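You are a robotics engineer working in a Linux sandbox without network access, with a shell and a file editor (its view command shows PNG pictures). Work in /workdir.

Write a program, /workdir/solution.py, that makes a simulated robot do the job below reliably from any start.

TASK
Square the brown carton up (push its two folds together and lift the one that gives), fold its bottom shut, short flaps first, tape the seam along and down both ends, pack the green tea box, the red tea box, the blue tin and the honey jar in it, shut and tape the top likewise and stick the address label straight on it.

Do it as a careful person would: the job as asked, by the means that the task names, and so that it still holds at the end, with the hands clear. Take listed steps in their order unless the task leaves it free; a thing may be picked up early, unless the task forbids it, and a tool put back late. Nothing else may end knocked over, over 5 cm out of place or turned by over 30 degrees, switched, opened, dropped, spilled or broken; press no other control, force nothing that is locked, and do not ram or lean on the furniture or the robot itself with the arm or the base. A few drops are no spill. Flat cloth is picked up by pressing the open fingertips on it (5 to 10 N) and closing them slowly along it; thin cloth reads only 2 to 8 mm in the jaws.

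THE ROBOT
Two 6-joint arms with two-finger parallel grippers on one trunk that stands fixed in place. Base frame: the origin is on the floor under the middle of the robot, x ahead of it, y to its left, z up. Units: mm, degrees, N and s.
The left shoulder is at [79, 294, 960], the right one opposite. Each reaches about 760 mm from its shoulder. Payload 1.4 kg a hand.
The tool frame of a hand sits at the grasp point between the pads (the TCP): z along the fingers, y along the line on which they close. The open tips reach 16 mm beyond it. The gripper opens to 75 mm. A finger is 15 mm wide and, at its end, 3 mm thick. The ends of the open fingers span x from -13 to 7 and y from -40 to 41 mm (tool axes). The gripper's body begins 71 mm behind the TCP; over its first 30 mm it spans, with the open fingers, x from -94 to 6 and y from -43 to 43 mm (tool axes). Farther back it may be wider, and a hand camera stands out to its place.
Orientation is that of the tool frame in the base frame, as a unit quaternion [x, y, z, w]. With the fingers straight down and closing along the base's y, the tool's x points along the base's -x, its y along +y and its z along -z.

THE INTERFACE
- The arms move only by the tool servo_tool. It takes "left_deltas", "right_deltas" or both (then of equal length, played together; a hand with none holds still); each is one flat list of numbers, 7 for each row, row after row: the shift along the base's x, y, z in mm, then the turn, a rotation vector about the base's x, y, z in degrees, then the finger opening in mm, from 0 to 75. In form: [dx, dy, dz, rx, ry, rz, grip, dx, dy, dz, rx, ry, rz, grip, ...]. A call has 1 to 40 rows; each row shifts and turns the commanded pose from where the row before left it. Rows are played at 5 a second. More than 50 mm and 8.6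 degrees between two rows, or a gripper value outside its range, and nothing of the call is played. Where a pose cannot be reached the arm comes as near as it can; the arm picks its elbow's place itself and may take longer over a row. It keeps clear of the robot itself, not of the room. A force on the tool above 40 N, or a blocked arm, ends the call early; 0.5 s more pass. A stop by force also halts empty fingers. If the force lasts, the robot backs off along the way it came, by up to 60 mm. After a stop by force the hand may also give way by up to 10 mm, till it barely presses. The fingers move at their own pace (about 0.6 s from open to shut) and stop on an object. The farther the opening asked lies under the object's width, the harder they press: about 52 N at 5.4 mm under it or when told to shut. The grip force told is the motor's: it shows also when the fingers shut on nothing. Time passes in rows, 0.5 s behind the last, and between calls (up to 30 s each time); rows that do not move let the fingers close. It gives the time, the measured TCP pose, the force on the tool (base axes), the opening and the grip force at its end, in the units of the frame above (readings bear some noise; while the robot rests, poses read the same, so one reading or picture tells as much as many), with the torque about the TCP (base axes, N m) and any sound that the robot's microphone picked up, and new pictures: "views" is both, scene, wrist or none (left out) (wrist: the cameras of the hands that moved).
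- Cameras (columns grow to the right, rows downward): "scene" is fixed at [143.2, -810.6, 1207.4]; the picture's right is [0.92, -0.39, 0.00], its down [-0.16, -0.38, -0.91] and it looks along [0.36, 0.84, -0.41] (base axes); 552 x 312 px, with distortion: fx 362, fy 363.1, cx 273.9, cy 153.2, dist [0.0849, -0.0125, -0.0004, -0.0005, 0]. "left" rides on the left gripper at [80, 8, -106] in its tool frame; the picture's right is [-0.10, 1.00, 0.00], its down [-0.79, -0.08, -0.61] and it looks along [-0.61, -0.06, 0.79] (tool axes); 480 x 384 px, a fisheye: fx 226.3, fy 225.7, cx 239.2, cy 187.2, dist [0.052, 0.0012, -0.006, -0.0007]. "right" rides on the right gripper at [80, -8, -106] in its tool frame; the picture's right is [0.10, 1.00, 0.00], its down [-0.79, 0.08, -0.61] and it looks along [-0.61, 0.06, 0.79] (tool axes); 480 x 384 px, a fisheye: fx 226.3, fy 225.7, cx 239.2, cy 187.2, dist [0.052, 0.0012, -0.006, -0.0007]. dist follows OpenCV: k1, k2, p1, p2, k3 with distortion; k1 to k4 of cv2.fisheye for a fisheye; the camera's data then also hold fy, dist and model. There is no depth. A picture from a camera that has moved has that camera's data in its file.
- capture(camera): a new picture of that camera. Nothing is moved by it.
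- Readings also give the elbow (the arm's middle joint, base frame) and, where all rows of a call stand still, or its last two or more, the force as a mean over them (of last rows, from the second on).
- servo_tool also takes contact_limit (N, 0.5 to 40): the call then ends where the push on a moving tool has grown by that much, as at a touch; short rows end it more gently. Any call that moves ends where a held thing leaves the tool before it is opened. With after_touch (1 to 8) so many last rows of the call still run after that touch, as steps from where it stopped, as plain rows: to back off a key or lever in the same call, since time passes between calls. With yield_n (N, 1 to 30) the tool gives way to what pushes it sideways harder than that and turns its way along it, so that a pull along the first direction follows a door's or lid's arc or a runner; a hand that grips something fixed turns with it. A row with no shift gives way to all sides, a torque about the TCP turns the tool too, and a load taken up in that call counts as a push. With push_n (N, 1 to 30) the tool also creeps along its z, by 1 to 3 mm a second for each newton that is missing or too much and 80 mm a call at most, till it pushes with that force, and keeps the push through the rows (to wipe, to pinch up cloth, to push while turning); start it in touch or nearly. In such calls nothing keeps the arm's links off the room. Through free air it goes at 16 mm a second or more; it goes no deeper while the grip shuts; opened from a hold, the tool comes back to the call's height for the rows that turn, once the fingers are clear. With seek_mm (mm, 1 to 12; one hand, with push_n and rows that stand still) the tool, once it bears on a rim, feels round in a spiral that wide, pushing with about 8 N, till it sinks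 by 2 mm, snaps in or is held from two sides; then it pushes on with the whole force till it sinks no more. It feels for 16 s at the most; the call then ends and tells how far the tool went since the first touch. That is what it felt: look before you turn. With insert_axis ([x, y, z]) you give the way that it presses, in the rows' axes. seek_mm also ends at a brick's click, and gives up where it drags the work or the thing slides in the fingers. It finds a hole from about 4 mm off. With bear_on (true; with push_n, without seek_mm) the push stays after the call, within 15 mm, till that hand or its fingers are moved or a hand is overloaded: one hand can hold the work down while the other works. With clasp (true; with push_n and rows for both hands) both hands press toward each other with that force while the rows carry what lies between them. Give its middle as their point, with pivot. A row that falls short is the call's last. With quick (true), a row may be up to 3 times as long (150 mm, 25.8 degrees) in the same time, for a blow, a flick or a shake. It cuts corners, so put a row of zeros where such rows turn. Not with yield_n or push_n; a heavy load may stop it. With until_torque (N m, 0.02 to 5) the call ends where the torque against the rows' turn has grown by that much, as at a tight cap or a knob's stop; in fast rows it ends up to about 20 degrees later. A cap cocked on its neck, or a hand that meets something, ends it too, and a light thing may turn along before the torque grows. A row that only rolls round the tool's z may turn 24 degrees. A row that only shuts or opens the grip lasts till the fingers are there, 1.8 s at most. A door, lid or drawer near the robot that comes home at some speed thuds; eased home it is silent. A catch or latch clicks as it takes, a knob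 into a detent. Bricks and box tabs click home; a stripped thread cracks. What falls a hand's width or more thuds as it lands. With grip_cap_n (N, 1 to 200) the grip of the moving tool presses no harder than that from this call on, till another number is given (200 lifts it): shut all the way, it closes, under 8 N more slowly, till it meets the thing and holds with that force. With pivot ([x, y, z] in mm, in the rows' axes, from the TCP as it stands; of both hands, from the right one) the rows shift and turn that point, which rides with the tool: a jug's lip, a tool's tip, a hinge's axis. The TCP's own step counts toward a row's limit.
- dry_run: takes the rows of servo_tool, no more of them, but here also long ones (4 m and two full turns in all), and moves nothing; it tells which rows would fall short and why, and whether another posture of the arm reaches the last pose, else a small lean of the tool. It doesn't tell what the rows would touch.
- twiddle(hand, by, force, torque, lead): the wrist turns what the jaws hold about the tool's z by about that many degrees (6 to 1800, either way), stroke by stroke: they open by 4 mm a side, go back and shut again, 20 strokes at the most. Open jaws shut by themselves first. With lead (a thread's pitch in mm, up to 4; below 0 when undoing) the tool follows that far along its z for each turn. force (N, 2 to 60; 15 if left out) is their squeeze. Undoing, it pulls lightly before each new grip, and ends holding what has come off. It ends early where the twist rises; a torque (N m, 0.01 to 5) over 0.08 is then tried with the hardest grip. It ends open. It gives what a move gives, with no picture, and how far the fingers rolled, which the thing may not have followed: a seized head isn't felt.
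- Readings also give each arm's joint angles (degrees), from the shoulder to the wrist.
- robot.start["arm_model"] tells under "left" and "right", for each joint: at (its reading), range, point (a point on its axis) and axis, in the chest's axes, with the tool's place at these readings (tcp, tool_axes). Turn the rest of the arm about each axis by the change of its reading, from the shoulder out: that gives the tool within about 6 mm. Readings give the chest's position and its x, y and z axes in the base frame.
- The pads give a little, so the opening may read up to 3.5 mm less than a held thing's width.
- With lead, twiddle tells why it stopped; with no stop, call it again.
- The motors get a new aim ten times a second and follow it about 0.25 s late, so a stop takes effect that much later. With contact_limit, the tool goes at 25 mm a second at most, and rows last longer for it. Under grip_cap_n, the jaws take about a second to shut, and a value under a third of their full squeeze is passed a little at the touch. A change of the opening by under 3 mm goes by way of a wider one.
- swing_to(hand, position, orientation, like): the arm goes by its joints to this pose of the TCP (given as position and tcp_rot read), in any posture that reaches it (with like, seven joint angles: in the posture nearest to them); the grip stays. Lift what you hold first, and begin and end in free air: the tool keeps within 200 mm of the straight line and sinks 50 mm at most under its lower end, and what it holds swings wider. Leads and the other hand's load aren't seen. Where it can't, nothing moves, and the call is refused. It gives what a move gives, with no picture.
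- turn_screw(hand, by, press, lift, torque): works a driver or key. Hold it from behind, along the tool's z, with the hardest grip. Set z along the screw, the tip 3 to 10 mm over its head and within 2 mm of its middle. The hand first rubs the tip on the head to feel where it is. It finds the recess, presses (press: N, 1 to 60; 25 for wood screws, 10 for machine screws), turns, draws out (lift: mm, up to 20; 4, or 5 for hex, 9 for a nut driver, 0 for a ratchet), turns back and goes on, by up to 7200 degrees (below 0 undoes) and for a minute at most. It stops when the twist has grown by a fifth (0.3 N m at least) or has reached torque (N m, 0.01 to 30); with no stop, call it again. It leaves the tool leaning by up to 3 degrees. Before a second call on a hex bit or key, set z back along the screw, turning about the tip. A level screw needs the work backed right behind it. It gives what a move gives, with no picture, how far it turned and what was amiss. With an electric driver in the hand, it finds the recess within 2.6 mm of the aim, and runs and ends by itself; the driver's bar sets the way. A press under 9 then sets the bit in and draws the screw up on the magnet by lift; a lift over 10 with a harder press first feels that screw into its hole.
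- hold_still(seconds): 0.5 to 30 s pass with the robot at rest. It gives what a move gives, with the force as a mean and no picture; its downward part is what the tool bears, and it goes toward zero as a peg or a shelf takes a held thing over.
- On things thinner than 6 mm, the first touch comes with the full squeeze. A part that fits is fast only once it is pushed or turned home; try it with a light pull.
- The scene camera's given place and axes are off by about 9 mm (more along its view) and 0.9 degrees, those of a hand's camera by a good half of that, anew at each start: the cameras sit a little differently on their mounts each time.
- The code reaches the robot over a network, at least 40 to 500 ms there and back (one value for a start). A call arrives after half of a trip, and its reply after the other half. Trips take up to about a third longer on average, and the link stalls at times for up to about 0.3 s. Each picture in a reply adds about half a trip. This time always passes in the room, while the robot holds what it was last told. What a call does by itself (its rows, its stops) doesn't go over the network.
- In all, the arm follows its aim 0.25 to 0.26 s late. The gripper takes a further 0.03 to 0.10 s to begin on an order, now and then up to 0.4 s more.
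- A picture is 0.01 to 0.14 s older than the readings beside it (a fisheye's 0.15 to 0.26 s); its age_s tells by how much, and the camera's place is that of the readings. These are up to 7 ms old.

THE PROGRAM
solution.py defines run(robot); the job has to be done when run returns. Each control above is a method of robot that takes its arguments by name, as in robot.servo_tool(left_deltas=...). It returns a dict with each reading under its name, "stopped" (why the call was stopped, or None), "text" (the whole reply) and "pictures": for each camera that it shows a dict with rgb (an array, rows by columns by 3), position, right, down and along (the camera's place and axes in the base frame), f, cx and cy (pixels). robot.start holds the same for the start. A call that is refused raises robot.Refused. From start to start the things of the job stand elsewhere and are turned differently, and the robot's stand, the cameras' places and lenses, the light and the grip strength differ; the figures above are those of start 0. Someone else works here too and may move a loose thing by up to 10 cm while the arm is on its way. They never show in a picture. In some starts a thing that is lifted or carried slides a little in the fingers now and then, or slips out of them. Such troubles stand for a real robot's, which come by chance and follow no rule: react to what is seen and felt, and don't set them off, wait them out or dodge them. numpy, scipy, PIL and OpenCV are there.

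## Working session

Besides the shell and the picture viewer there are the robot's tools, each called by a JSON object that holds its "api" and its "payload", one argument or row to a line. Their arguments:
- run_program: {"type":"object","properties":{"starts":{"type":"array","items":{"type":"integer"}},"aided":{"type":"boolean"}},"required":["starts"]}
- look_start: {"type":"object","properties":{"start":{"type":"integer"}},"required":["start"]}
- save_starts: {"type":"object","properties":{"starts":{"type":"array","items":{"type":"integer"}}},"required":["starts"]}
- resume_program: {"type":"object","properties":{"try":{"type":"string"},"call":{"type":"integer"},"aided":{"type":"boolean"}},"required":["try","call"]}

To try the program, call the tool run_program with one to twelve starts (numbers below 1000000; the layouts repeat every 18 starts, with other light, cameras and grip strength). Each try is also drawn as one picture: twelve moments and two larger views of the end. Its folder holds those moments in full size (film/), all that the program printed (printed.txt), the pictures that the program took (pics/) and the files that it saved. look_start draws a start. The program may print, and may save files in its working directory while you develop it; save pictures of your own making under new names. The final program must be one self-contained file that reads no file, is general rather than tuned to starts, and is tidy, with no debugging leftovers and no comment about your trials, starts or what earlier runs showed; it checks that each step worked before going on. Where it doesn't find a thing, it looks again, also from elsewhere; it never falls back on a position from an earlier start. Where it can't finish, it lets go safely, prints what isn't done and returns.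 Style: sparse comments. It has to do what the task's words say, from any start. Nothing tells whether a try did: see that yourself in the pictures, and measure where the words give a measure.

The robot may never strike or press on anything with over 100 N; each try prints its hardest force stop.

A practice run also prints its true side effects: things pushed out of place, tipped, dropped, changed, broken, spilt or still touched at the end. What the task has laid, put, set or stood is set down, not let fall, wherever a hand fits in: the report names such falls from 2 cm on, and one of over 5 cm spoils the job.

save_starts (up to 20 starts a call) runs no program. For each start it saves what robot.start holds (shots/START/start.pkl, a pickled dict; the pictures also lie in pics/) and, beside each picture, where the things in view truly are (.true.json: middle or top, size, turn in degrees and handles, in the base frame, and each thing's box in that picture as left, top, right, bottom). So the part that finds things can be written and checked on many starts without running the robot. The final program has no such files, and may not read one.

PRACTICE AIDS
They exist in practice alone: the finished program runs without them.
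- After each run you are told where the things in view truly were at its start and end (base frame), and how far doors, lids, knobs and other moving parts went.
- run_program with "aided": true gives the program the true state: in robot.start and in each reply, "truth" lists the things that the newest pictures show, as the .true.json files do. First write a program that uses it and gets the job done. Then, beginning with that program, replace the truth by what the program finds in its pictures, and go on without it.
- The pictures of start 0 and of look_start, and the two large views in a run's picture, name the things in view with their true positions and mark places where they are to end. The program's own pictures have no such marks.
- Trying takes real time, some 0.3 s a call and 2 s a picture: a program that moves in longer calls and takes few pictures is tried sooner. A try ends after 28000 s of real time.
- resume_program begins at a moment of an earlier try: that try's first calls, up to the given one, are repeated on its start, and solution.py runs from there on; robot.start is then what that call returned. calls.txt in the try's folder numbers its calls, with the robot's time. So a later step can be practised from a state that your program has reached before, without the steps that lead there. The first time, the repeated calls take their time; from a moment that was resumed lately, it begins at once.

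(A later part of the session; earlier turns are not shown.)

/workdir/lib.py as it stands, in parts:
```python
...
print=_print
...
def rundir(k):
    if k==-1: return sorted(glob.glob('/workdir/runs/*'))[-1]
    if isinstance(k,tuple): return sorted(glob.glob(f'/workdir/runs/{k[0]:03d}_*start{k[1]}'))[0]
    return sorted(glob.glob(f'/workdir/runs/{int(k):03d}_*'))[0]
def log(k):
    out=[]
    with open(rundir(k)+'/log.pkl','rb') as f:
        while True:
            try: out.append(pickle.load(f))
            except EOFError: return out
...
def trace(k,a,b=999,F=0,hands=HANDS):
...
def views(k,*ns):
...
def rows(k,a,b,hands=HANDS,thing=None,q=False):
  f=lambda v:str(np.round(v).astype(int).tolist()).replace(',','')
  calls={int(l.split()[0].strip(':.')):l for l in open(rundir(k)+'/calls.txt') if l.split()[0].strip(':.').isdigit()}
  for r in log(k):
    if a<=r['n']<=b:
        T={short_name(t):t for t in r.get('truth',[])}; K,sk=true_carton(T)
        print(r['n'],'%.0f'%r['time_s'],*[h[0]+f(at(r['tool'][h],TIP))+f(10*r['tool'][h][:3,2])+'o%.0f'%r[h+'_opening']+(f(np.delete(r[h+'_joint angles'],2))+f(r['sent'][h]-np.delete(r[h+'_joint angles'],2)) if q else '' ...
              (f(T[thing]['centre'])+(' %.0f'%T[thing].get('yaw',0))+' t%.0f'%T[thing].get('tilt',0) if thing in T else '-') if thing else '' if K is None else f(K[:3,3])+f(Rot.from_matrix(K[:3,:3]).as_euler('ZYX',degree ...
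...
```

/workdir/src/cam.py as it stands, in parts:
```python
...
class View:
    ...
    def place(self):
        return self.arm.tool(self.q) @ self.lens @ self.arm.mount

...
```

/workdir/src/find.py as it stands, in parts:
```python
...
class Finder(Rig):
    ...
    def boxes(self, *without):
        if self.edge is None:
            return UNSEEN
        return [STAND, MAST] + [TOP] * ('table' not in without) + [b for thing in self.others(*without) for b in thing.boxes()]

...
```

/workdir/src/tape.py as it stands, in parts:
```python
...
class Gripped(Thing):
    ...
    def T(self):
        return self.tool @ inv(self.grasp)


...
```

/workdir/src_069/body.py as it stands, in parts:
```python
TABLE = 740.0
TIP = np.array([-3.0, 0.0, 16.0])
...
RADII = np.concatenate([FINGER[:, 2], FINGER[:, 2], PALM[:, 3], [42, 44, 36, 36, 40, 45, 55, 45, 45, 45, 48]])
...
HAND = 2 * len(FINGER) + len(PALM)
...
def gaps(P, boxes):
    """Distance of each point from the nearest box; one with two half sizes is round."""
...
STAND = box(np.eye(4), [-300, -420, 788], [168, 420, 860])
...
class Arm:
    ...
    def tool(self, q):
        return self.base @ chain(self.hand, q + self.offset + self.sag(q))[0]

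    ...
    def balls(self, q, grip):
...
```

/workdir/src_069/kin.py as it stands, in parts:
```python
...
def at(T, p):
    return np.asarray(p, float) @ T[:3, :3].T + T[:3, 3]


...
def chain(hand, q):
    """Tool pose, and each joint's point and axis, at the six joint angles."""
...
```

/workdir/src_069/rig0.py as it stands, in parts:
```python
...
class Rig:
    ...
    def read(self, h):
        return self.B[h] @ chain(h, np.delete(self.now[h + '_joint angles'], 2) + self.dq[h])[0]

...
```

```bash
cd /workdir && sed -n 1,135p src/carton.py; cut -c1-250 runs/070_start65/out.txt | head -60
```

```text
def tips(attitudes, point=TIP):
    return pose(R=np.array(attitudes)) @ pose(-np.asarray(point, float))


def best(plans, enough=-np.inf):
    """What goes with the least cost, or with the first that is low enough."""
    least = np.inf, None
    for plan in plans:
        least = min(least, plan, key=lambda p: p[0])
        if least[0] < enough:
            break
    return least[1]


def lifted(T, height):
    return pose(height * Z) @ T


PINS = tips([turn(Y, -lean) @ turn(X, tilt) @ axes(-Z, -X) for tilt in (27, 31, 35) for lean in range(10, 35, 6)])
HOOKS = tips([axes([-sd(28), lean, -cd(28)], -Y) for lean in (0, -0.15, 0.15, -0.3, 0.3)], TIP - 39 * Y)
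FORKS = {h: tips([turn(X, roll) @ axes(s * X, Y) @ turn(Y, lean) for roll in range(0, 360, 15) for lean in range(-50, 41, 5)])
         for h, s in SIDE.items()}
PINCHES = {s: pose(R=np.array([turn(Y, s * lean) @ axes(-Z, c * X) for lean in range(0, 115, 5) for c in (1, -1)])) for s in (1, -1)}
BITES = np.array([pose(x * X, turn(Y, lean) @ axes(-Z, c * X)) @ pose(-6 * Z)
                  for x in range(-80, 81, 20) for lean in range(-100, 101, 5) for c in (1, -1)])
STRIP = np.array([-20.0, -125.0, 4.0])
PINNING = np.array([0.0, 2.0, -7.5])
SKEWS = (2.1, 12, 25, 40, 55, 72, 90)
FOOT = grid((-75, 75), (-42, 42), [0])
BENCH = np.array([412.0, -170.0, -54.0])


def ground(carton):
    """Frame on the table under the middle of the lying carton's front wall."""
    return pose([*at(carton.T, carton.wall(FRONT)[:3, 3])[:2], TABLE], turn(Z, carton.state[3]))


def on_fold(skew):
    """Where the hooked fingertip is as the right fold rises, and its force, in the ground frame."""
    risen = min(1.0, skew / 30.0)
    out, up = np.array([cd(skew), 0, sd(skew)]), np.array([-sd(skew), 0, cd(skew)])
    return pose([110, -102, 5 * risen - 2] + (150 - 10 * risen) * out - 4 * risen * up), 2.5 * risen * up - 5 * (1 - risen) * X


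def on_flap(carton, k, angle, off=0.0, aside=0.0):
    """A frame with the carton's axes on the outside of a short flap, and the way into the flap."""
    H = carton.T @ carton.hinge(k, angle)
    return pose(at(H, [0, 4.5 + off, 59]) + aside * carton.T[:3, 1], carton.T[:3, :3]), -H[:3, 1]


class Folder(Finder):
    """Squares, moves and folds the carton."""

    bound, jammed = (), False

    def inspect(self, *guesses, flaps=3.0):
        spread = [12.0, 12.0, 2.0, 5.0, 4.0] + [flaps] * 4 + [2.0] * 4
        self.review([*(guesses or [self.carton]), *self.bound], HANDS, spread, 0.55, 380.0)
        self.bound = ()
        return self.carton

    def spot(self, wish, shapes, foot, probes=(), sway=(120.0, 120.0, 25.0)):
        """An x, y and heading near those wished that leaves the shapes clear, the foot on the table and the
        probes of (hand, tool poses to choose from, opening, force) within reach; all are given for x, y and heading 0."""
        P = np.vstack([at(T, prism.rim[::2]) for shape in shapes for T, prism in shape.parts()])
        boxes, best = self.boxes(shapes[0].name, 'table'), wish
        for scale in (1.2, 0.3, 0.08):
            tried = best + grid(*[np.linspace(-scale, scale, n) for n in (9, 9, 7)]) * sway
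            M = pose(tried * [1, 1, 0], turn(Z, tried[:, 2]))
            put = lambda points: points @ np.swapaxes(M[:, :3, :3], 1, 2) + M[:, None, :3, 3]
            cost = (((tried - wish) / sway) ** 2).sum(1) + squeeze((put(foot)[..., 0].min(1) - self.edge - 8.0) / 12.0)
            cost += sum(squeeze(gaps(put(P), [b]).min(1) / 15.0) for b in boxes)
            for h, T, grip, force in probes:
                arm = self.arm[h]
                q, margin = arm.solve(M[:, None] @ T)
                aimed = q + arm.give(q, M[:, None, :3, :3] @ force, TIP)
                room = np.minimum(arm.clearance(q, grip, boxes), arm.leeway(aimed, grip))
                cost += (strain(margin) + squeeze(room)).min(1)
            best = tried[cost.argmin()]
        return best

    def clasp(self, stages, frame, force, choices, grips, liking):
        """Plans pressing the carton between both hands through the stages; gives the cost and the deed."""
        stances = {}
        for h in HANDS:
            marks = [(frame(h, c, 0.0), SIDE[h] * force * c.T[:3, 0], c.boxes() + [TOP]) for c in stages]
            for k in (0, -1):
                marks[k] = frame(h, stages[k], 18.0), 0 * Z, marks[k][2]
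            stances[h] = self.stance(h, marks, grips[h], choices[h], lambda R: liking(h, R), swing=not grips[h],
                                     without=('carton', 'table'))

        def aims(h, k, off=0.0, push=0.0):
            return stances[h](frame(h, stages[k], off), SIDE[h] * push * stages[k].T[:3, 0], k / last)

        def deed():
            for h in HANDS:
                stances[h].approach(aims(h, 0, 22.0), aims(h, 0, 13.0))
            self.move(4.0, **{h: [aims(h, 0, 9.0), aims(h, 0), aims(h, 0, push=force)] for h in HANDS})
            self.bound = [stages[-1]]
            self.move(10.0, **{h: [aims(h, k, push=force) for k in range(1, len(stages))] for h in HANDS})
            self.move(6.0, **{h: [aims(h, last, off) for off in (0.0, 9.0, 22.0)] for h in HANDS})
            self.things['carton'], self.bound = stages[-1], [stages[0]]
            self.inspect()

        last = len(stages) - 1
        return sum(s.cost for s in stances.values()) + self.brushing(stages[2:-2]), deed

    def stages(self, place, lift):
        stages = [self.carton.placed(*p) for p in np.linspace(self.carton.place, place, 5)[[0, *range(5), 4]]]
        for stage in stages[1:-1]:
            stage.state[2] += lift
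        return stages

    def slides(self, place):
        """Ways of sliding the flat carton by its two folds."""
        for v in (-100, -50, 0, 50):
            def frame(h, carton, off, v=v):
                risen = carton.state[2] - self.carton.placed(*place).state[2]
                return ground(carton) @ pose([75 - SIDE[h] * (189 + min(off, 9.0)), v, 2 * max(off, 9.0) - 18 + risen])
            yield self.clasp(self.stages(place, 6.0), frame, 3.0, dict.fromkeys(HANDS, POINTING), dict.fromkeys(HANDS, 0),
                             lambda h, R: 3 * (1 + R[:, 2, 2]) + 0.5 * np.abs(R[:, 0, 0]) + abs(v) / 500)

    def rolls(self, place):
        """Ways of rolling the carton by its end walls; one hand's spread fingers turn it."""
        for driver in HANDS:
            def frame(h, carton, off, driver=driver):
                T = carton.T @ pose([-SIDE[h] * (116.5 + off), 0, 12 if carton.closed else -12])
                return T if h == driver else pose(T[:3, 3], turn(Z, carton.state[3]))
            yield self.clasp(self.stages(place, 18.0), frame, 4.5, {h: FORKS[h] if h == driver else POINTING for h in HANDS},
                             {h: 70 * (h == driver) for h in HANDS}, lambda h, R: 1 - SIDE[h] * R[:, 0, 2])

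    def lead(self, stages, dwell=0, **flaps):
        """Plans leading the carton through the stages by a flap in each named hand; gives the cost and the deed."""
edge 352.0 err 2 1 1 1 1 1
#38 t117 == s1 [2 0 0 0 0] dC[0 0 -0][0 -0 -0] lw2
#53 t185 att [48 52 -71] dC[1 -1 2][-0 -0 -0] lw2
#60 ['stopped in row 5 (left hand): the arm was blocked (hand on something outside); the commanded pose is now the measured one']
#62 TROUBLE a move was cut short square:1342 erect:1313 pin:1288 move:762 play:779
#90 t274 att [46 57 -68] dC[0 -1 2][-0 -0 -0] lw2
#104 t299 pin 9.0 13.8 6.3 dC[1 -1 2][0 -0 -0] lw2
#110 ['stopped in row 12 (left hand): the arm was blocked (hand on something outside); the commanded pose is now the measured one']
#112 TROUBLE a move was cut short square:1342 erect:1313 pin:1295 move:762 play:779
#123 t344 att [46 57 -68] dC[-0 0 1][-0 -0 -0] lw2
#137 ['stopped in row 12 (left hand): the arm was blocked (hand on something outside); the commanded pose is now the measured one']
#139 TROUBLE a move was cut short square:1342 erect:1313 pin:1295 move:762 play:779
EXC Failed('a move was cut short') run:2218 attempt:2074 square:1342 erect:1313 pin:1295 move:762 play:779
```

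```bash
cd /workdir && sed -n 135,270p src/carton.py
```

```text
        """Plans leading the carton through the stages by a flap in each named hand; gives the cost and the deed."""
        def frame(h, carton, off=0.0):
            return carton.T @ carton.hinge(flaps[h]) @ pose(65 * Z, turn(X, min(0.0, 75.0 - carton.roll))) @ pose(off * Z)

        stances, rivals, ends = {}, [self.shape('right', PARK)], (stages[0], stages[-1])
        for h, k in flaps.items():
            marks = [(frame(h, c, 32.0 * (c in ends)), 0 * Z, c.boxes()) for c in stages]
            choices = BITES[np.abs(BITES[:, 0, 3]) < (WIDTH, LENGTH)[k % 2] / 2 - 20]
            stances[h] = self.stance(h, marks, 32, choices, lambda R: 0.4 * (1 + R[:, 2, 2]), rivals=rivals)
            rivals = stances[h].shapes(marks)

        def deed():
            self.park(*set(HANDS) - set(flaps))
            for h, stance in stances.items():
                stance.approach(stance(frame(h, stages[0], 36.0)))
            self.move(8.0, **{h: stance(frame(h, stages[0])) for h, stance in stances.items()})
            self.move(4.0, 0.0, 3, **{h: stance(blend(*[frame(h, c) for c in stages[:2]], 0.4)) for h, stance in stances.items()})
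            self.bound = [stages[-1]]
            for legs, rest in ((stages[1:2], 0), (stages[2:5], dwell), (stages[5:], 0)):
                if not all(map(self.pinches, flaps)):
                    raise Failed('a flap is not in the hand')
                self.move(9.0, rest=rest, **{h: [stance(frame(h, c)) for c in legs] for h, stance in stances.items()})
            self.show('lead %.1f' % self.now['left_opening'], [])
            self.move(grip=26.0, rest=2, **{h: self.aim[h] for h in flaps})
            self.move(10.0, **{h: stance(frame(h, stages[-1], 40.0)) for h, stance in stances.items()})
            self.things['carton'], self.bound = stages[-1], [stages[0]]
            self.reinspect()

        return sum(s.cost for s in stances.values()) + self.brushing(stages[2:-2]), deed

    def brushing(self, stages):
        """The cost of a thing's coming near others on its way."""
        P = np.vstack([at(T, prism.rim) for stage in stages for T, prism in stage.parts()])
        return squeeze(gaps(P, self.boxes(stages[0].name, 'table')).min() / 10.0)

    def make_room(self):
        """Slides the flat carton to where it can be opened."""
        flat = self.carton.placed(0, 0, 0, 90.0)
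        F = ground(flat)
        probes = [('left', F @ pose(STRIP) @ PINS[:6], 0, PINNING), ('right', F @ pose(14 * X) @ on_fold(0)[0] @ HOOKS[:3], 75, 0 * Z)]
        goal = self.spot(self.carton.place[:3], [flat, flat.sheared(60), flat.sheared(133)], at(F, [STRIP]), probes)
        for _ in range(3):
            if np.abs((goal - self.carton.place[:3]) * [1.3, 0.8, 2.5]).max() > 10.0:
                best(self.slides([*goal, 90.0]))()

    def pin(self, stance, strip):
        """Sets the left fingertip on the strip by which the lower layer's flap outreaches the upper one's."""
        self.show('att %s' % (100 * stance.G[:3, 2]).round(), [])
        def aims(y, z, force=0.0):
            return stance(strip @ pose([0, y, z], turn(X, 0.7 * min(y, 0.0))), force * strip[:3, :3] @ PINNING)

        felt = lambda: -stance.lag(strip) @ strip[:3, 1:3]
        top = 0.0 if self.carton.state[SKEW] > 25.0 else BOARD + (STRIP[0] + LENGTH / 2) * sd(self.carton.state[SKEW])
        stance.approach(aims(-10, top + 25), aims(-10, top + 12))
        self.move(6.0, left=[aims(10, top + 12), aims(10, top), aims(10, top, 0.5)])
        self.move(6.0, left=aims(10, felt()[1], 1))
        edge, level, height = 0.0, felt()[1] - min(top, 6.8), 2.0
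        self.move(8.0, left=[self.q['left'], aims(10, top + 12)])
        for _ in range(4):
            self.move(8.0, left=[self.q['left'], aims(edge - 10, level + height + 8)])
            self.settle(left=aims(edge - 9, level + height))
            self.move(3.0, left=[aims(edge + 2, level + height), aims(edge + 5, level - 3)])
            self.move(6.0, left=aims(edge, level, 1))
            y, z = felt() - [0, level]
            self.show('pin %.1f %.1f %.1f' % (level, y, z), [])
            if -1.7 < z < 3.2:
                break
            edge, height = (y + 2, height + 1.5) if z < 0.0 else (y - 2, height - 2.0)
        return lambda: self.move(8.0, left=[aims(0, level), aims(-9, level + 6), aims(-10, level + 25)])

    def erect(self):
        """Holds the lower layer at its left, pushes the right fold toward it, lifts that and leans the walls over."""
        carton = self.carton
        F, first = ground(carton), carton.state[SKEW] * (carton.state[SKEW] > 8.0)
        R, strip = F[:3, :3], F @ pose(STRIP)
        marks = [(F @ pose(8 * (a < 90) * X) @ on_fold(a)[0], -2 * R[:, 0], []) for a in (0, 30, 60, 90, 130)]
        hook = self.stance('right', marks, 75, HOOKS, lambda R: np.abs(R[:, 1, 2]), without=('carton', 'table'))
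        pin = self.stance('left', [(strip @ pose(-12 * Y, turn(X, -8)), 0 * Z, [TOP]), (strip, R @ PINNING, [TOP])], 0, PINS,
                          lambda R: R[:, 0, 2] ** 2 - 2 * R[:, 1, 2], hook.shapes(marks)[-1:], without=('carton', 'table'))
        self.park('right')
        unpin = self.pin(pin, strip)
        outside, pinned = F @ pose(11 * X) @ on_fold(first)[0], pin.lag(strip)

        def fold(skew):
            return F @ pose((pinned - pin.lag(strip)) @ R[:, 0] * X) @ on_fold(skew)[0]

        arc = lambda skew, share=1.0: hook(fold(skew), share * R @ on_fold(skew)[1])
        hook.approach(hook(outside, back=35.0), hook(outside, back=8.0))
        self.move(5.0, right=[hook(outside), arc(first)])
        reached = first
        for skew in [a for a in (0, 15, 30, 50, 70, 95, 115, 122, 127, 131) if a >= first]:
            self.move(8.0, right=[arc(a) for a in np.linspace(reached, skew, 2 + int(skew - reached) // 5)[1:]])
            reached, self.things['carton'] = skew, carton.sheared(max(skew, 2.1))
            self.show('arc %d %s %s' % (skew, hook.lag(fold(skew)) @ R, pin.lag(strip) @ R), [])
            if np.linalg.norm(hook.lag(fold(skew))) > (40.0 if 0 < skew < 120 else 16.0):
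                break
        if reached > 120:
            self.wait(16.0)
            self.show('held', ['right'], K=F)
            self.move(6.0, right=[arc(a, max(0, a - 100) / 30) for a in range(120, 74, -9)])
        unpin()
        self.withdraw('right')
        self.things['carton'] = carton.sheared(90.0)
        self.inspect(*[carton.sheared(a) for a in sorted(SKEWS, key=lambda a: abs(a - 0.75 * reached))])

    def square(self):
        for _ in range(5):
            if self.carton.state[SKEW] < 8.0:
                self.make_room()
            self.erect()
            if self.carton.state[SKEW] > 78.0:
                return
        raise Failed('the carton does not stay square')

    def bench(self, carton, low=False):
        """Where the carton is to stand: in line with the left arm, but turned from the stand for low work near it."""
        wish = goal = BENCH
        for _ in range(2):
            goal = self.spot(wish, [carton.placed(0, 0, 0, carton.roll)], FOOT, sway=(60.0, 90.0, 8.0))
            wish = [*BENCH[:2], heading(goal[:2] - [60, 300]) - low * np.clip(0.3 * (BENCH[0] + 5.0 - goal[0]), 0.0, 16.0)]
        return goal

    def roll(self):
        """Rolls the carton a quarter turn away about its length, as far toward its bench as is easy."""
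        before, roll = self.carton.place[:3], self.carton.roll - 90.0
        shapes = [self.carton.placed(0, 0, 0, a) for a in (roll, roll + 45.0)]
        bench, plans = self.bench(shapes[0], self.carton.closed) + [0.0, 0.0, 0.3 * roll], []
        for share in (1.0, 0.5, 0.0):
            goal = [*self.spot(before + share * (bench - before), shapes[:1 + bool(roll)], FOOT), roll]
            ways = [self.lead(self.stages(goal, lift), left=BACK) for lift in (18.0, 40.0) if not roll]
            if self.carton.state[5:].max() > 80.0 and all(cost > 1.5 for cost, _ in ways + plans if not roll):
                ways += self.rolls(goal)
            plans += [(cost + 1.5 * (1 - share), deed) for cost, deed in ways]
        best(plans)()
        if self.carton.roll != roll:
            raise Failed('the carton did not roll over')
```

```bash
cd /workdir && cat src/body.py; grep -n "^def " lib.py fake.py; cat > t.py <<'E'
from lib import *
k=('070',65)
trace(k,54,62); trace(k,100,112)
E
python3 t.py | cut -c1-220
```

```text
TABLE = 740.0
TIP = np.array([-3.0, 0.0, 16.0])
FINGER = np.array([(2, 14.5, 1.6), (-8, 14.5, 1.6), (3, 3, 3), (-19, 3, 3), (1, -11, 4.5), (-15, -11, 4.5),
                   (-31, -11, 4.5), (0, -27, 7), (-22, -27, 7), (-43, -27, 7), (-5, -45, 12), (-32, -45, 12),
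                   (-57, -45, 12), (-5, -61, 12), (-42, -62, 12), (-80, -62, 12)])
PALM = np.array([(x, y, -79, 14) for x in (-8, -44, -80) for y in (-30, 0, 30)]
                + [(-44, 0, -112, 30), (-44, 0, -150, 32), (-44, 0, -188, 34), (-80, 0, -105, 16),
                   (0, 0, -126, 10), (25, 0, -124, 11), (52, 0, -122, 12), (82, 0, -116, 22)], float)
RADII = np.concatenate([FINGER[:, 2], FINGER[:, 2], PALM[:, 3], [42, 44, 36, 36, 40, 45, 55, 45, 45, 45, 48]])
ROOM = np.concatenate([np.tile(np.clip(0.14 * (16 - FINGER[:, 1]), 2, 12), 2), np.full(len(PALM), 14), np.full(11, 20)])
HAND = 2 * len(FINGER) + len(PALM)
UPPER = np.arange(len(RADII) - 4, len(RADII))
LENS = {h: pose([79.4, 7.9 * s, -106.1], axes([-0.61, -0.06 * s, 0.79], [-0.1 * s, 1, 0])) for h, s in SIDE.items()}
TIPS = np.r_[:4, len(FINGER):len(FINGER) + 4]


def box(T, lo, hi):
    lo, hi = np.array(lo, float), np.array(hi, float)
    return inv(T @ pose((lo + hi) / 2)), np.abs(hi - lo) / 2


def gaps(P, boxes):
    """Distance of each point from the nearest box; one with two half sizes is round."""
    flat = P.reshape(-1, 3).T
    best = np.full(flat.shape[1], 1e3)
    for T, half in boxes:
        p = np.abs(T[:3, :3] @ flat + T[:3, 3:])
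        d = (p if len(half) == 3 else np.array([np.hypot(p[0], p[1]), p[2]])) - half[:, None]
        best = np.minimum(best, np.sqrt((np.maximum(d, 0) ** 2).sum(0)) + np.minimum(d.max(0), 0))
    return best.reshape(P.shape[:-1])


def apart(P, Q, radii):
    square = (P * P).sum(-1)[..., None] + (Q * Q).sum(-1)[..., None, :] - 2 * P @ np.swapaxes(Q, -1, -2)
    return (np.sqrt(np.abs(square)) - radii).min(-1)


STAND = box(np.eye(4), [-300, -420, 788], [168, 420, 860])
MAST = box(np.eye(4), [-100, -40, 0], [0, 40, 2000])
TOP = box(np.eye(4), [0, -2000, 0], [2000, 2000, TABLE])
USUAL = np.r_[0, 0.15, np.zeros(12), -1.3, 0, -0.95, 0]
DOUBT = np.r_[0.25, 0.25, 0.3, 2.3, 1.3, 2.1, 4.3, 3.5, 4.6, 0.35, 0.45, 0.3, 10.0, 2.3, 1.5, 0.13, 0.3, 0.2]


class Arm:
    """Geometry of one arm. Joint angles are as read; poses are as they truly are."""

    def __init__(self, hand):
        self.hand = hand
        self.state, self.gain = USUAL, np.array([0.975, 1.0, 1.04], np.float32)
        self.hold()

    @property
    def state(self):
        return self.errors

    @state.setter
    def state(self, errors):
        foot = pose([60.0, 300.0 * SIDE[self.hand], 900.0])
        self.errors, self.offset = errors, errors[:6]
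        self.mount = pose(errors[6:9], from_rotvec(errors[9:12]))
        self.base = foot @ pose(errors[12:15], from_rotvec(errors[15:18])) @ inv(foot)

    def hold(self, balls=np.zeros((0, 4)), weight=0.0, centre=(0, 0, 0)):
        self.held, self.weight, self.centre = np.array(balls, float), weight, centre
        self.radii = np.concatenate([RADII, self.held[:, 3]])
        self.room = np.concatenate([ROOM, np.full(len(balls), 10.0)])

    def sag(self, q):
        """What the gears give, unread, under the hand and its load."""
        return 0.1 * (self.give(q, -11.0 * Z, (-35, 0, -122)) + self.give(q, -self.weight * Z, self.centre))

    def tool(self, q):
        return self.base @ chain(self.hand, q + self.offset + self.sag(q))[0]

    def solve(self, T):
        q, margin = joints(self.hand, inv(self.base) @ T)
        q = q - self.offset
        return q, np.minimum(np.minimum(q - LOW, HIGH - q).min(-1), margin + 5.0)

    def give(self, q, force, point):
        """How far the joints must be aimed past q to put this force on a point of the tool."""
        T, P, A = chain(self.hand, q + self.offset)
        arms = (T[..., :3, :3] @ np.asarray(point, float)[..., None])[..., 0] + T[..., :3, 3]
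        torque = (A * np.cross(arms[..., None, :] - P, np.asarray(force, float)[..., None, :])).sum(-1)
        return np.degrees(torque / 1000.0 / STIFFNESS)

    def stretch(self, q, give):
        """How far the aim lies past the tool, as a share of what the robot allows before it takes the arm for blocked."""
        return np.linalg.norm((chain(self.hand, q + give)[0] - chain(self.hand, q)[0])[..., :3, 3], axis=-1) / 86.0

    def outreach(self, q):
        """How far the wrist is from the shoulder's upright axis, near which the arm loses its way."""
        P = chain(self.hand, q)[1]
        return ((P[..., 4, :] - P[..., 0, :]) * (P[..., 1, :] - P[..., 0, :])).sum(-1) / 20.0

    def balls(self, q, grip):
        T, P, A = chain(self.hand, q + self.offset)
        fingers = [np.column_stack([FINGER[:, 0], s * (grip / 2 + FINGER[:, 2]), FINGER[:, 1]]) for s in (1, -1)]
        place = lambda p: p @ np.swapaxes(T[..., :3, :3], -1, -2) + T[..., None, :3, 3]
        _, p2, p3, p4, p5, _ = np.moveaxis(P, -2, 0)
        links = ([p5 + 65.0 * SIDE[self.hand] * A[..., 4, :]] + [p4 + t * (p3 - p4) for t in np.linspace(0, 1, 6)]
                 + [p3 + t * (p2 - p3) for t in (0.25, 0.5, 0.75, 1.0)])
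        return at(self.base, np.concatenate([place(np.vstack(fingers + [PALM[:, :3]])), np.stack(links, -2),
                                             place(self.held[:, :3])], -2))

    def clearance(self, q, grip, boxes, touched=(), other=None, wanted=None):
        """Least gap round the arm as a share of what is wanted; the fingertips may meet the touched boxes."""
        P = self.balls(q, grip)
        gap = gaps(P, touched)
        gap[..., TIPS] = 1e3
        gap = np.minimum(gap, gaps(P, boxes))
        free = np.r_[:HAND, len(RADII):len(self.radii)]
        gap[..., free] = np.minimum(gap[..., free], apart(P[..., free, :], P[..., UPPER, :], RADII[UPPER] + 6.0))
        if other is not None:
            gap = np.minimum(gap, apart(P, *other) - 10.0)
        return ((gap - self.radii) / (wanted or self.room)).min(-1)

    def leeway(self, q, grip):
        """Like clearance, for the gap that the robot itself reckons it has to its stand."""
        P = at(inv(self.base), self.balls(q - self.offset, grip))[..., :len(RADII), :]
        return (gaps(P, [STAND]) - RADII).min(-1) / 8.0
lib.py:6:def start(i): return pickle.load(open(f'/workdir/shots/{i}/start.pkl','rb'))
lib.py:7:def truth(i):
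lib.py:12:def rundir(k):
lib.py:16:def log(k):
lib.py:22:def ortho(v,z,x0,x1,y0,y1,res=2):
lib.py:27:def tile(ims,cols,out='/workdir/v/a.png'):
lib.py:35:def flat_truth(T):
lib.py:42:def plan(v,F,x0,x1,y0,y1,res=.5,grid=20):
lib.py:55:def true_things(T):
lib.py:63:def survey(st,cal=False):
lib.py:71:def draw(v,things,others=(),reach=2.5,sc=1):
lib.py:96:def world(st,cls=None):
lib.py:100:def trace(k,a,b=999,F=0,hands=HANDS):
lib.py:111:def views(k,*ns):
lib.py:122:def true_model(v):
lib.py:127:def top(g,extra=(),sc=.3,tag=''):
lib.py:137:def push(r,h):
lib.py:140:def dirs(k,a,b):
lib.py:145:def rows(k,a,b,hands=HANDS,thing=None,q=False):
lib.py:153:def true_gun(v):
fake.py:30:def dry(st,f):
fake.py:37:def one(f,st,a): return str(a)+dry(st,lambda g:f(g,*a))[1:]
fake.py:38:def scan(f,st,args,n=300):
fake.py:42:def each(f,starts=None):
fake.py:46:def load(g,tag):Traceback (most recent call last):
  File "/workdir/t.py", line 3, in <module>
    trace(k,54,62); trace(k,100,112)
    ~~~~~^^^^^^^^^
  File "/workdir/lib.py", line 102, in trace
    for p in glob.glob(rundir(k)+'/state*')+glob.glob(rundir(k)+'/view*')[:1]:
                       ~~~~~~^^^
  File "/workdir/lib.py", line 14, in rundir
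    if isinstance(k,tuple): return sorted(glob.glob(f'/workdir/runs/{k[0]:03d}_*start{k[1]}'))[0]
                                                                    ^^^^^^^^^^
ValueError: Unknown format code 'd' for object of type 'str'
```

```bash
cd /workdir && sed -n 12,21p lib.py; sed -n 96,165p lib.py; cat fake.py; cat > t.py <<'E'
from lib import *
k=(70,65)
rows(k,54,62,['left'],q=True); rows(k,96,112,['left'],q=True)
E
python3 t.py | cut -c1-220
```

```text
def rundir(k):
    if k==-1: return sorted(glob.glob('/workdir/runs/*'))[-1]
    if isinstance(k,tuple): return sorted(glob.glob(f'/workdir/runs/{k[0]:03d}_*start{k[1]}'))[0]
    return sorted(glob.glob(f'/workdir/runs/{int(k):03d}_*'))[0]
def log(k):
    out=[]
    with open(rundir(k)+'/log.pkl','rb') as f:
        while True:
            try: out.append(pickle.load(f))
            except EOFError: return out
def world(st,cls=None):
    g=(cls or Finder)(Fake(st)); g.things=true_things(pickle.load(open('/workdir/layouts.pkl','rb'))[st]); g.edge=EDGES[st]
    g.things.setdefault('leaflet',Thing('leaflet',[780,-200,740,-90]))
    return g
def trace(k,a,b=999,F=0,hands=HANDS):
    G=np.eye(4)
    for p in glob.glob(rundir(k)+'/state*')+glob.glob(rundir(k)+'/view*')[:1]:
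        e=pickle.load(open(p,'rb')); G=e.get('self',e)['gauge']; break
    for r in log(k):
        if a<=r['n']<=b:
            T={short_name(t):t for t in r['truth']}; K,s=true_carton(T)
            if K is None: continue
            K=G@K; f=lambda v:str(np.round(v).astype(int).tolist()).replace(',','')
            print(r['n'],'%.0f'%r['time_s'],*[h[0]+f(at(inv(K)@r['tool'][h],TIP))+F*f(10*push(r,h)@K[:3,:3]) for h in hands],'C'+f(K[:3,3]),f(Rot.from_matrix(K[:3,:3]).as_euler('ZYX',degrees=True)),'sk%.0f'%s,
              ' '.join('%s%.0f'%(''.join(w[0] for w in n.split()[:2]),t['now']) for n,t in sorted(T.items()) if 'flap' in n and abs(t['now'])>2 and abs(t['now']-90)>.6))
def views(k,*ns):
    out=[]; arms={}
    for p in sorted(glob.glob(rundir(k)+'/view*')):
        if not ns or int(p[-8:-5]) in ns:
            d=pickle.load(open(p,'rb')); v=View.__new__(View); v.__dict__.update(d); v.n=int(p[-8:-5])
            v.arm=arms.setdefault(d['arm']['hand'],Arm(d['arm']['hand'])); v.arm.__dict__.update(d['arm'])
            v.raw=cv2.GaussianBlur(v.raw.astype(np.float32),(0,0),.6); v.clear=v.clear.astype(np.float32); v.things={}
            for n,t in d['things'].items():
                v.things[n]=Carton(0,0,0) if n=='carton' else Gun(0,0,0) if n=='tape gun' else Thing(n,[]); v.things[n].__dict__.update(t)
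            out.append(v)
    return out
def true_model(v):
    T={k:t for k,t in v.truth.items() if t['n']>=v.n-1}; K,a=true_carton(T); K=v.gauge@K
    e=Rot.from_matrix(K[:3,:3]).as_euler('ZYX',degrees=True); c=Carton(0,0,0); c.roll=round(e[2]/90)*90.
    c.state=np.array([*K[:3,3],e[0],a]+[v.truth.get('%s %s flap'%(s,n),{}).get('now',0) for n in('bottom','top') for s in('right','back','left','front')])
    return c.reversed() if v.things['carton'].state[9]>45 else c
def top(g,extra=(),sc=.3,tag=''):
    im=np.full((int(800*sc),int(1300*sc),3),235,np.uint8); px=lambda P:np.int32(np.c_[(480-P[:,1])*sc,(900-P[:,0])*sc])
    cv2.fillConvexPoly(im,px(np.array([[163,416],[163,-416],[0,-416],[0,416]])),(120,120,120)); cv2.polylines(im,[px(np.array([[g.edge,480],[g.edge,-900]]))],0,(0,120,120))
    col={'carton':(170,130,90),'leaflet':(255,255,255),'tape gun':(200,0,0),'label feeder':(40,40,40),'green tea box':(0,150,0),'red tea box':(220,60,60),'blue tin':(0,0,220),'honey jar':(220,180,0)}
    for t in g.things.values():
        for T,p in t.parts(): cv2.fillConvexPoly(im,cv2.convexHull(px(at(T,p.corners))),col.get(t.name,(0,0,0)))
    for t in extra:
        for T,p in t.parts(): cv2.polylines(im,[cv2.convexHull(px(at(T,p.corners)))],1,(200,0,200))
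    cv2.putText(im,tag,(2,14),0,.5,(0,0,0)); im[-1]=0; im[:,-1]=0
    return im
def push(r,h):
    q=np.delete(r[h+'_joint angles'],2); a=Arm(h); G=np.array([a.give(q,e,TIP) for e in np.eye(3)]); w=STIFFNESS/np.array([.2,.5,.35,.035,.035,.045])
    return np.linalg.lstsq((G*w).T,(r['aim'][h]-q)*w,rcond=None)[0]
def dirs(k,a,b):
  for r in log(k):
    if a<=r['n']<=b:
        T={short_name(t):t for t in r['truth']}; K,s=true_carton(T)
        if K is not None: print(r['n'],*[h[0]+str((100*(inv(K)@r['tool'][h])[:3,[2,1]].T).round().astype(int).ravel())+str(np.delete(r[h+'_joint angles'],2).round().astype(int)) for h in HANDS])
def rows(k,a,b,hands=HANDS,thing=None,q=False):
  f=lambda v:str(np.round(v).astype(int).tolist()).replace(',','')
  calls={int(l.split()[0].strip(':.')):l for l in open(rundir(k)+'/calls.txt') if l.split()[0].strip(':.').isdigit()}
  for r in log(k):
    if a<=r['n']<=b:
        T={short_name(t):t for t in r.get('truth',[])}; K,sk=true_carton(T)
        print(r['n'],'%.0f'%r['time_s'],*[h[0]+f(at(r['tool'][h],TIP))+f(10*r['tool'][h][:3,2])+'o%.0f'%r[h+'_opening']+(f(np.delete(r[h+'_joint angles'],2))+f(r['sent'][h]-np.delete(r[h+'_joint angles'],2)) if q else '') for h in hands],
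              (f(T[thing]['centre'])+(' %.0f'%T[thing].get('yaw',0))+' t%.0f'%T[thing].get('tilt',0) if thing in T else '-') if thing else '' if K is None else f(K[:3,3])+f(Rot.from_matrix(K[:3,:3]).as_euler('ZYX',degrees=True)))
def true_gun(v):
    t=v.truth['tape gun']; return np.array([*at(v.gauge,t['centre'])[:2],TABLE,t['yaw']+heading(v.gauge[:3,0])])
import sys,os,io
from lib import *
import lib
class Dry(Dev,[c for n,c in lib.__dict__.items() if n in('Folder','Taper','Packer','Job')][-1]):
    def view(s,h): pass
    def match(s,v,g,*a): return g[0]
    def pick(s,S,name):
        s.width=breadth(name); r=super().pick(S,name); s.width=22; return r
    def show(s,*a,**k): pass
    def note(s,r): pass
    def pinches(s,h): return True
    def holds(s,h): return True
    def taped(s,x): return True
    def gauge_gun(s): return s.wield(HANDLE@spun(Y,7))
    def nipped(s,x): return True
    def heard(s,x): return True
    def jaws(s,h,grip,**k):
        super().jaws(h,grip,**k); return s.width if hasattr(s,'width') else 22
    def reach(s,h,T,force=(0,0,0),point=(0,0,0)):
        q=super().reach(h,T,force,point); s.real[tuple(q.round(4))]=super().reach(h,T); return q
    def take(s,r):
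        super().take(r)
        if s.live: s.q={h:s.real.get(tuple(s.aim[h].round(4)),s.aim[h]) for h in HANDS}
    real={}
    def route(s,h,goal,grip):
        c=s.arm[h].clearance(goal,grip,[],other=s.shape(other(h)))
        if c<.3: lib.print('clash',*[f.function for f in inspect.stack()[3:7] if f.function!='approach'],h[0],'%.1f'%c)
        return super().route(h,goal,grip)
Stance.lag=lambda s,f:np.zeros(3)
def dry(st,f):
    out=[]; lib.print=lambda *a:out.append(' '.join(' '.join(map(str,a)).split()))
    g=world(st,Dry); g.st=st; t0=time.time()
    try: g.park(*HANDS); f(g)
    except Failed as e:
        import traceback; lib.print('FAIL',e,*['%s:%d'%(t.name,t.lineno) for t in traceback.extract_tb(e.__traceback__) if 'src' in t.filename and 'rig' not in t.filename])
    return '%d cpu%.0f t%.0f '%(st,time.time()-t0,g.now['time_s'])+'; '.join(out).replace('why ','')
def one(f,st,a): return str(a)+dry(st,lambda g:f(g,*a))[1:]
def scan(f,st,args,n=300):
    import multiprocessing as mp
    with mp.Pool(2) as p:
        for l in p.starmap(one,[(f,st,a) for a in args],1): print(l[:n])
def each(f,starts=None):
    import multiprocessing as mp
    with mp.Pool(2) as p:
        for l in p.starmap(dry,[(s,f) for s in starts or [int(a) for a in sys.argv[1:]] or range(18)],1): print(l[:700])
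def load(g,tag):
    for k,d in pickle.load(open('data/%s%d.pkl'%(tag,g.st),'rb')).items(): g.things[k].__dict__.update(d)
54 187 l[448 -210 926][1 -7 -7]o0[41 62 37 49 65 93][0 -1 1 -1 0 0] [511 -357 746][-91 0 90]
55 191 l[383 -258 774][4 -5 -8]o0[62 72 43 31 96 -16][0 0 1 -1 0 0] [511 -357 746][-91 0 90]
56 192 l[383 -260 764][4 -5 -8]o0[62 73 43 29 96 -16][0 0 1 -1 0 0] [511 -357 746][-91 0 90]
57 193 l[383 -261 764][4 -5 -8]o0[62 73 43 29 96 -16][0 0 1 -1 0 0] [511 -357 746][-91 0 90]
58 194 l[383 -260 763][4 -5 -8]o0[62 73 43 29 96 -16][0 -1 2 -1 0 0] [511 -357 746][-91 0 90]
59 197 l[405 -260 754][5 -5 -7]o0[62 73 48 19 101 -20][0 2 1 3 0 1] [512 -358 746][-91 0 90]
60 200 l[407 -264 759][5 -5 -7]o0[62 73 48 18 101 -20][-1 4 2 7 -1 1] [512 -359 746][-91 0 90]
61 200 l[406 -264 758][5 -5 -7]o0[62 73 48 18 101 -20][0 0 0 0 0 0] [512 -359 746][-91 0 90]
62 201 l[406 -264 758][5 -5 -7]o0[62 73 48 18 101 -20][0 0 0 0 0 0] [512 -359 746][-91 0 90]
96 286 l[397 -266 755][5 -5 -7]o0[64 72 52 14 104 -21][0 3 0 3 -1 1] [495 -369 746][-94 0 90]
97 287 l[402 -259 754][6 -5 -7]o0[63 72 52 14 104 -21][0 3 1 6 -2 1] [495 -369 746][-94 0 90]
98 290 l[392 -267 761][5 -5 -7]o0[64 71 52 16 104 -21][0 0 0 0 0 0] [495 -369 746][-94 0 90]
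99 292 l[374 -264 760][4 -5 -7]o0[64 71 50 23 99 -17][0 0 -1 1 0 1] [495 -369 746][-94 0 90]
100 292 l[375 -265 756][5 -5 -7]o0[64 71 50 21 100 -17][0 1 0 0 0 0] [495 -369 746][-94 0 90]
101 293 l[371 -265 753][4 -5 -7]o0[64 72 50 22 99 -17][0 1 -1 0 0 0] [495 -369 746][-94 0 90]
102 294 l[376 -264 755][5 -5 -7]o0[64 72 49 22 99 -17][0 0 0 0 0 0] [495 -369 746][-94 0 90]
103 296 l[390 -269 756][5 -5 -7]o0[64 72 52 14 104 -20][0 1 0 -1 0 0] [496 -369 746][-94 0 90]
104 299 l[395 -259 753][6 -5 -7]o0[64 71 54 13 106 -21][0 3 2 6 -2 1] [496 -369 746][-94 0 90]
105 302 l[386 -264 759][5 -5 -7]o0[64 70 54 15 104 -20][0 -1 0 0 0 0] [496 -369 746][-94 0 90]
106 303 l[388 -267 758][5 -5 -7]o0[64 71 54 14 104 -20][0 1 -1 0 0 0] [496 -369 746][-94 0 90]
107 304 l[387 -268 756][5 -5 -7]o0[64 71 53 14 104 -21][0 1 0 1 0 0] [496 -369 746][-94 0 90]
108 304 l[387 -269 756][5 -5 -7]o0[64 71 54 13 104 -21][0 1 1 1 0 1] [496 -369 746][-94 0 90]
109 306 l[400 -271 757][5 -5 -7]o0[63 74 49 15 103 -21][0 1 0 1 -1 0] [496 -369 746][-94 0 90]
110 310 l[409 -265 759][6 -5 -6]o0[63 73 52 12 105 -22][0 4 1 9 -3 1] [496 -369 746][-94 0 90]
111 311 l[408 -265 758][6 -5 -6]o0[63 73 52 12 105 -22][0 0 0 0 0 0] [496 -369 746][-94 0 90]
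112 312 l[408 -265 758][6 -5 -6]o0[63 73 52 12 105 -22][0 0 0 0 0 0] [496 -369 746][-94 0 90]
```

```bash
cd /workdir && ls runs/070_start65 runs/070_start65/film | head -50; cat > t.py <<'E'
from lib import *
for k in [(70,65),(69,65),(70,63),(70,20),(70,58),(70,24),(70,26),(70,23),(70,34),(69,18),(69,28),(69,32),(69,57),(69,35)]:
    txt=open(rundir(k)+'/out.txt').read().split('\n')
    v=views(k)
    L={r['n']:r for r in log(k)}
    for l in txt:
        if ' pin ' in l and l[0]=='#':
            n=int(l.split()[0][1:]); r=L[n]
            vv=[x for x in v if x.n<=n and x.arm.hand=='left'][-1]
            a=vv.arm; q=np.delete(r['left_joint angles'],2)
            P=a.balls(q,0); g=P[:,2]-RADII-TABLE; T=a.tool(q)
            print(k,l[:30],q.round(),'tip',at(T,TIP).round(),'z',(100*T[:3,2]).round(),'cam %.0f'%g[HAND-1],'palm %.0f'%g[32:HAND-1].min(),'links %.0f'%g[HAND:].min())
E
python3 t.py | cut -c1-220
```

```text
runs/070_start65:
calls.txt
film
film.png
log.pkl
out.txt
pics
printed.txt
solution.py
state038_s1.pkl
view000l.pkl
view000r.pkl
view003l.pkl
view005l.pkl
view007l.pkl
view009l.pkl
view011l.pkl
view012l.pkl
view013l.pkl
view014l.pkl
view015l.pkl
view016l.pkl
view017l.pkl
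view018l.pkl
view019l.pkl
view020l.pkl
view021l.pkl
view024r.pkl
view026r.pkl
view028r.pkl
view029r.pkl
view030r.pkl
view031r.pkl
view032r.pkl
view033r.pkl
view034r.pkl
view035r.pkl
view036r.pkl
view037r.pkl
view038r.pkl
view050r.pkl
view052l.pkl
view070r.pkl
view072l.pkl
view087r.pkl
view089l.pkl
view120r.pkl
view122l.pkl

runs/070_start65/film:
(70, 65) #104 t299 pin 9.0 13.8 6.3 dC[ [ 64.  71.  54.  13. 106. -21.] tip [ 395. -259.  753.] z [ 56. -48. -67.] cam 38 palm 57 links 169
(69, 65) #142 t373 pin 8.5 7.3 1.6 dC[1 [ 62.  77.  43.  18. 101. -24.] tip [ 413. -269.  748.] z [ 53. -51. -68.] cam 33 palm 53 links 166
(70, 63) #83 t248 pin 8.5 4.6 -0.3 dC[0 [ 75.  55.  83.  -1. 100. -19.] tip [ 261. -243.  748.] z [ 36. -57. -74.] cam 40 palm 61 links 171
(70, 20) #66 t226 pin 8.5 6.2 0.4 dC[2  [ 70.  47. 101. -10.  97. -26.] tip [ 282. -187.  749.] z [ 37. -57. -73.] cam 39 palm 60 links 172
(70, 58) #69 t220 pin 7.2 5.3 1.5 dC[-1 [ 68.  39. 119. -17.  97. -22.] tip [ 275. -124.  749.] z [ 39. -56. -73.] cam 38 palm 60 links 171
(70, 24) #66 t208 pin 7.0 4.6 1.2 dC[0  [ 66.  36. 121. -17. 100. -30.] tip [290. -87. 749.] z [ 39. -49. -78.] cam 52 palm 63 links 172
(70, 26) #68 t207 pin 9.1 9.9 7.6 dC[1  [ 58.  47. 105. -15. 106. -28.] tip [ 397. -115.  756.] z [ 59. -46. -66.] cam 36 palm 57 links 169
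(70, 26) #74 t217 pin 9.1 13.2 6.8 dC[7 [ 58.  48. 103. -14. 104. -28.] tip [ 400. -121.  755.] z [ 57. -47. -67.] cam 36 palm 58 links 170
(70, 26) #80 t226 pin 9.1 15.7 -0.1 dC[ [ 57.  49. 102. -14. 104. -29.] tip [ 403. -116.  749.] z [ 57. -46. -68.] cam 33 palm 52 links 164
(70, 23) #63 t206 pin 8.6 1.7 -1.0 dC[0 [ 66.  35. 126. -27. 105. -19.] tip [301. -78. 749.] z [ 48. -48. -74.] cam 38 palm 60 links 170
(70, 34) #67 t204 pin 8.3 4.9 6.5 dC[3  [ 64.  53.  91. -13. 102. -29.] tip [ 363. -189.  754.] z [ 51. -54. -67.] cam 35 palm 57 links 169
(70, 34) #73 t214 pin 8.3 7.1 0.9 dC[3  [ 64.  54.  90. -12. 102. -29.] tip [ 366. -186.  749.] z [ 51. -52. -68.] cam 33 palm 53 links 165
(69, 18) #104 t302 pin 8.5 4.3 0.9 dC[- [ 61.  43. 117. -29. 103. -18.] tip [ 347. -109.  749.] z [ 57. -51. -64.] cam 18 palm 52 links 160
(69, 28) #102 t302 pin 6.0 4.9 0.3 dC[- [ 74.  50.  90.   4. 107. -13.] tip [ 274. -183.  747.] z [ 45. -40. -80.] cam 55 palm 63 links 168
(69, 32) #69 t209 pin 7.9 3.4 0.8 dC[0  [ 66.  52.  94. -14. 108. -20.] tip [ 355. -175.  748.] z [ 56. -47. -68.] cam 32 palm 53 links 164
(69, 57) #103 t285 pin 8.2 7.0 0.7 dC[0 [ 63.  45. 112. -22. 110. -11.] tip [ 350. -116.  749.] z [ 63. -45. -63.] cam 15 palm 49 links 160
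(69, 35) #51 t185 pin 8.1 3.3 -0.1 dC[0 [ 72.  57.  80.   9. 121.   3.] tip [ 311. -186.  748.] z [ 64. -29. -71.] cam 36 palm 57 links 160
```

```bash
cd /workdir && cat > t.py <<'E'
from lib import *
k=(70,65)
v=views(k); L={r['n']:r for r in log(k)}
for n in (59,60,97,104,109,110,137):
    r=L[n]; vv=[x for x in v if x.n<=n and x.arm.hand=='left'][-1]; a=vv.arm; q=np.delete(r['left_joint angles'],2)
    P=a.balls(q,0)
    e=np.linalg.norm((chain('left',r['sent']['left'])[0]-chain('left',q)[0])[:3,3])
    print(n,'err %.0f'%e,{nm:'%d:%.0f'%((gaps(P,t.boxes())-RADII).argmin(),(gaps(P,t.boxes())-RADII).min()) for nm,t in vv.things.items()}, 'stand %.0f'%(gaps(P,[STAND])-RADII).min(), P[HAND-1].round())
print({n:t.place.round() for n,t in vv.things.items()}, vv.gauge.round(2))
E
python3 t.py | cut -c1-420
```

```text
59 err 47 {'carton': '16:8', 'leaflet': '0:311', 'tape gun': '31:425', 'label feeder': '48:181', 'green tea box': '48:334', 'red tea box': '48:252', 'blue tin': '48:93', 'honey jar': '48:208'} stand 55 [ 342. -127.  804.]
60 err 81 {'carton': '16:12', 'leaflet': '0:310', 'tape gun': '31:423', 'label feeder': '48:180', 'green tea box': '48:334', 'red tea box': '48:253', 'blue tin': '48:94', 'honey jar': '48:210'} stand 55 [ 344. -130.  805.]
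97 err 69 {'carton': '16:6', 'leaflet': '0:314', 'tape gun': '31:426', 'label feeder': '48:188', 'green tea box': '48:339', 'red tea box': '48:256', 'blue tin': '48:98', 'honey jar': '48:210'} stand 55 [ 336. -128.  800.]
104 err 73 {'carton': '16:5', 'leaflet': '0:322', 'tape gun': '31:429', 'label feeder': '48:196', 'green tea box': '48:347', 'red tea box': '48:261', 'blue tin': '48:105', 'honey jar': '48:213'} stand 55 [ 327. -128.  800.]
109 err 18 {'carton': '16:8', 'leaflet': '0:316', 'tape gun': '31:420', 'label feeder': '48:189', 'green tea box': '48:344', 'red tea box': '48:263', 'blue tin': '48:103', 'honey jar': '48:218'} stand 55 [ 336. -137.  801.]
110 err 90 {'carton': '16:11', 'leaflet': '0:308', 'tape gun': '31:423', 'label feeder': '48:184', 'green tea box': '48:338', 'red tea box': '48:257', 'blue tin': '48:97', 'honey jar': '48:213'} stand 55 [ 340. -132.  800.]
137 err 83 {'carton': '16:11', 'leaflet': '0:320', 'tape gun': '31:426', 'label feeder': '48:195', 'green tea box': '48:347', 'red tea box': '48:264', 'blue tin': '48:107', 'honey jar': '48:217'} stand 55 [ 330. -134.  801.]Traceback (most recent call last):
  File "/workdir/t.py", line 9, in <module>
    print({n:t.place.round() for n,t in vv.things.items()}, vv.gauge.round(2))
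             ^^^^^^^
AttributeError: 'Thing' object has no attribute 'place'
```

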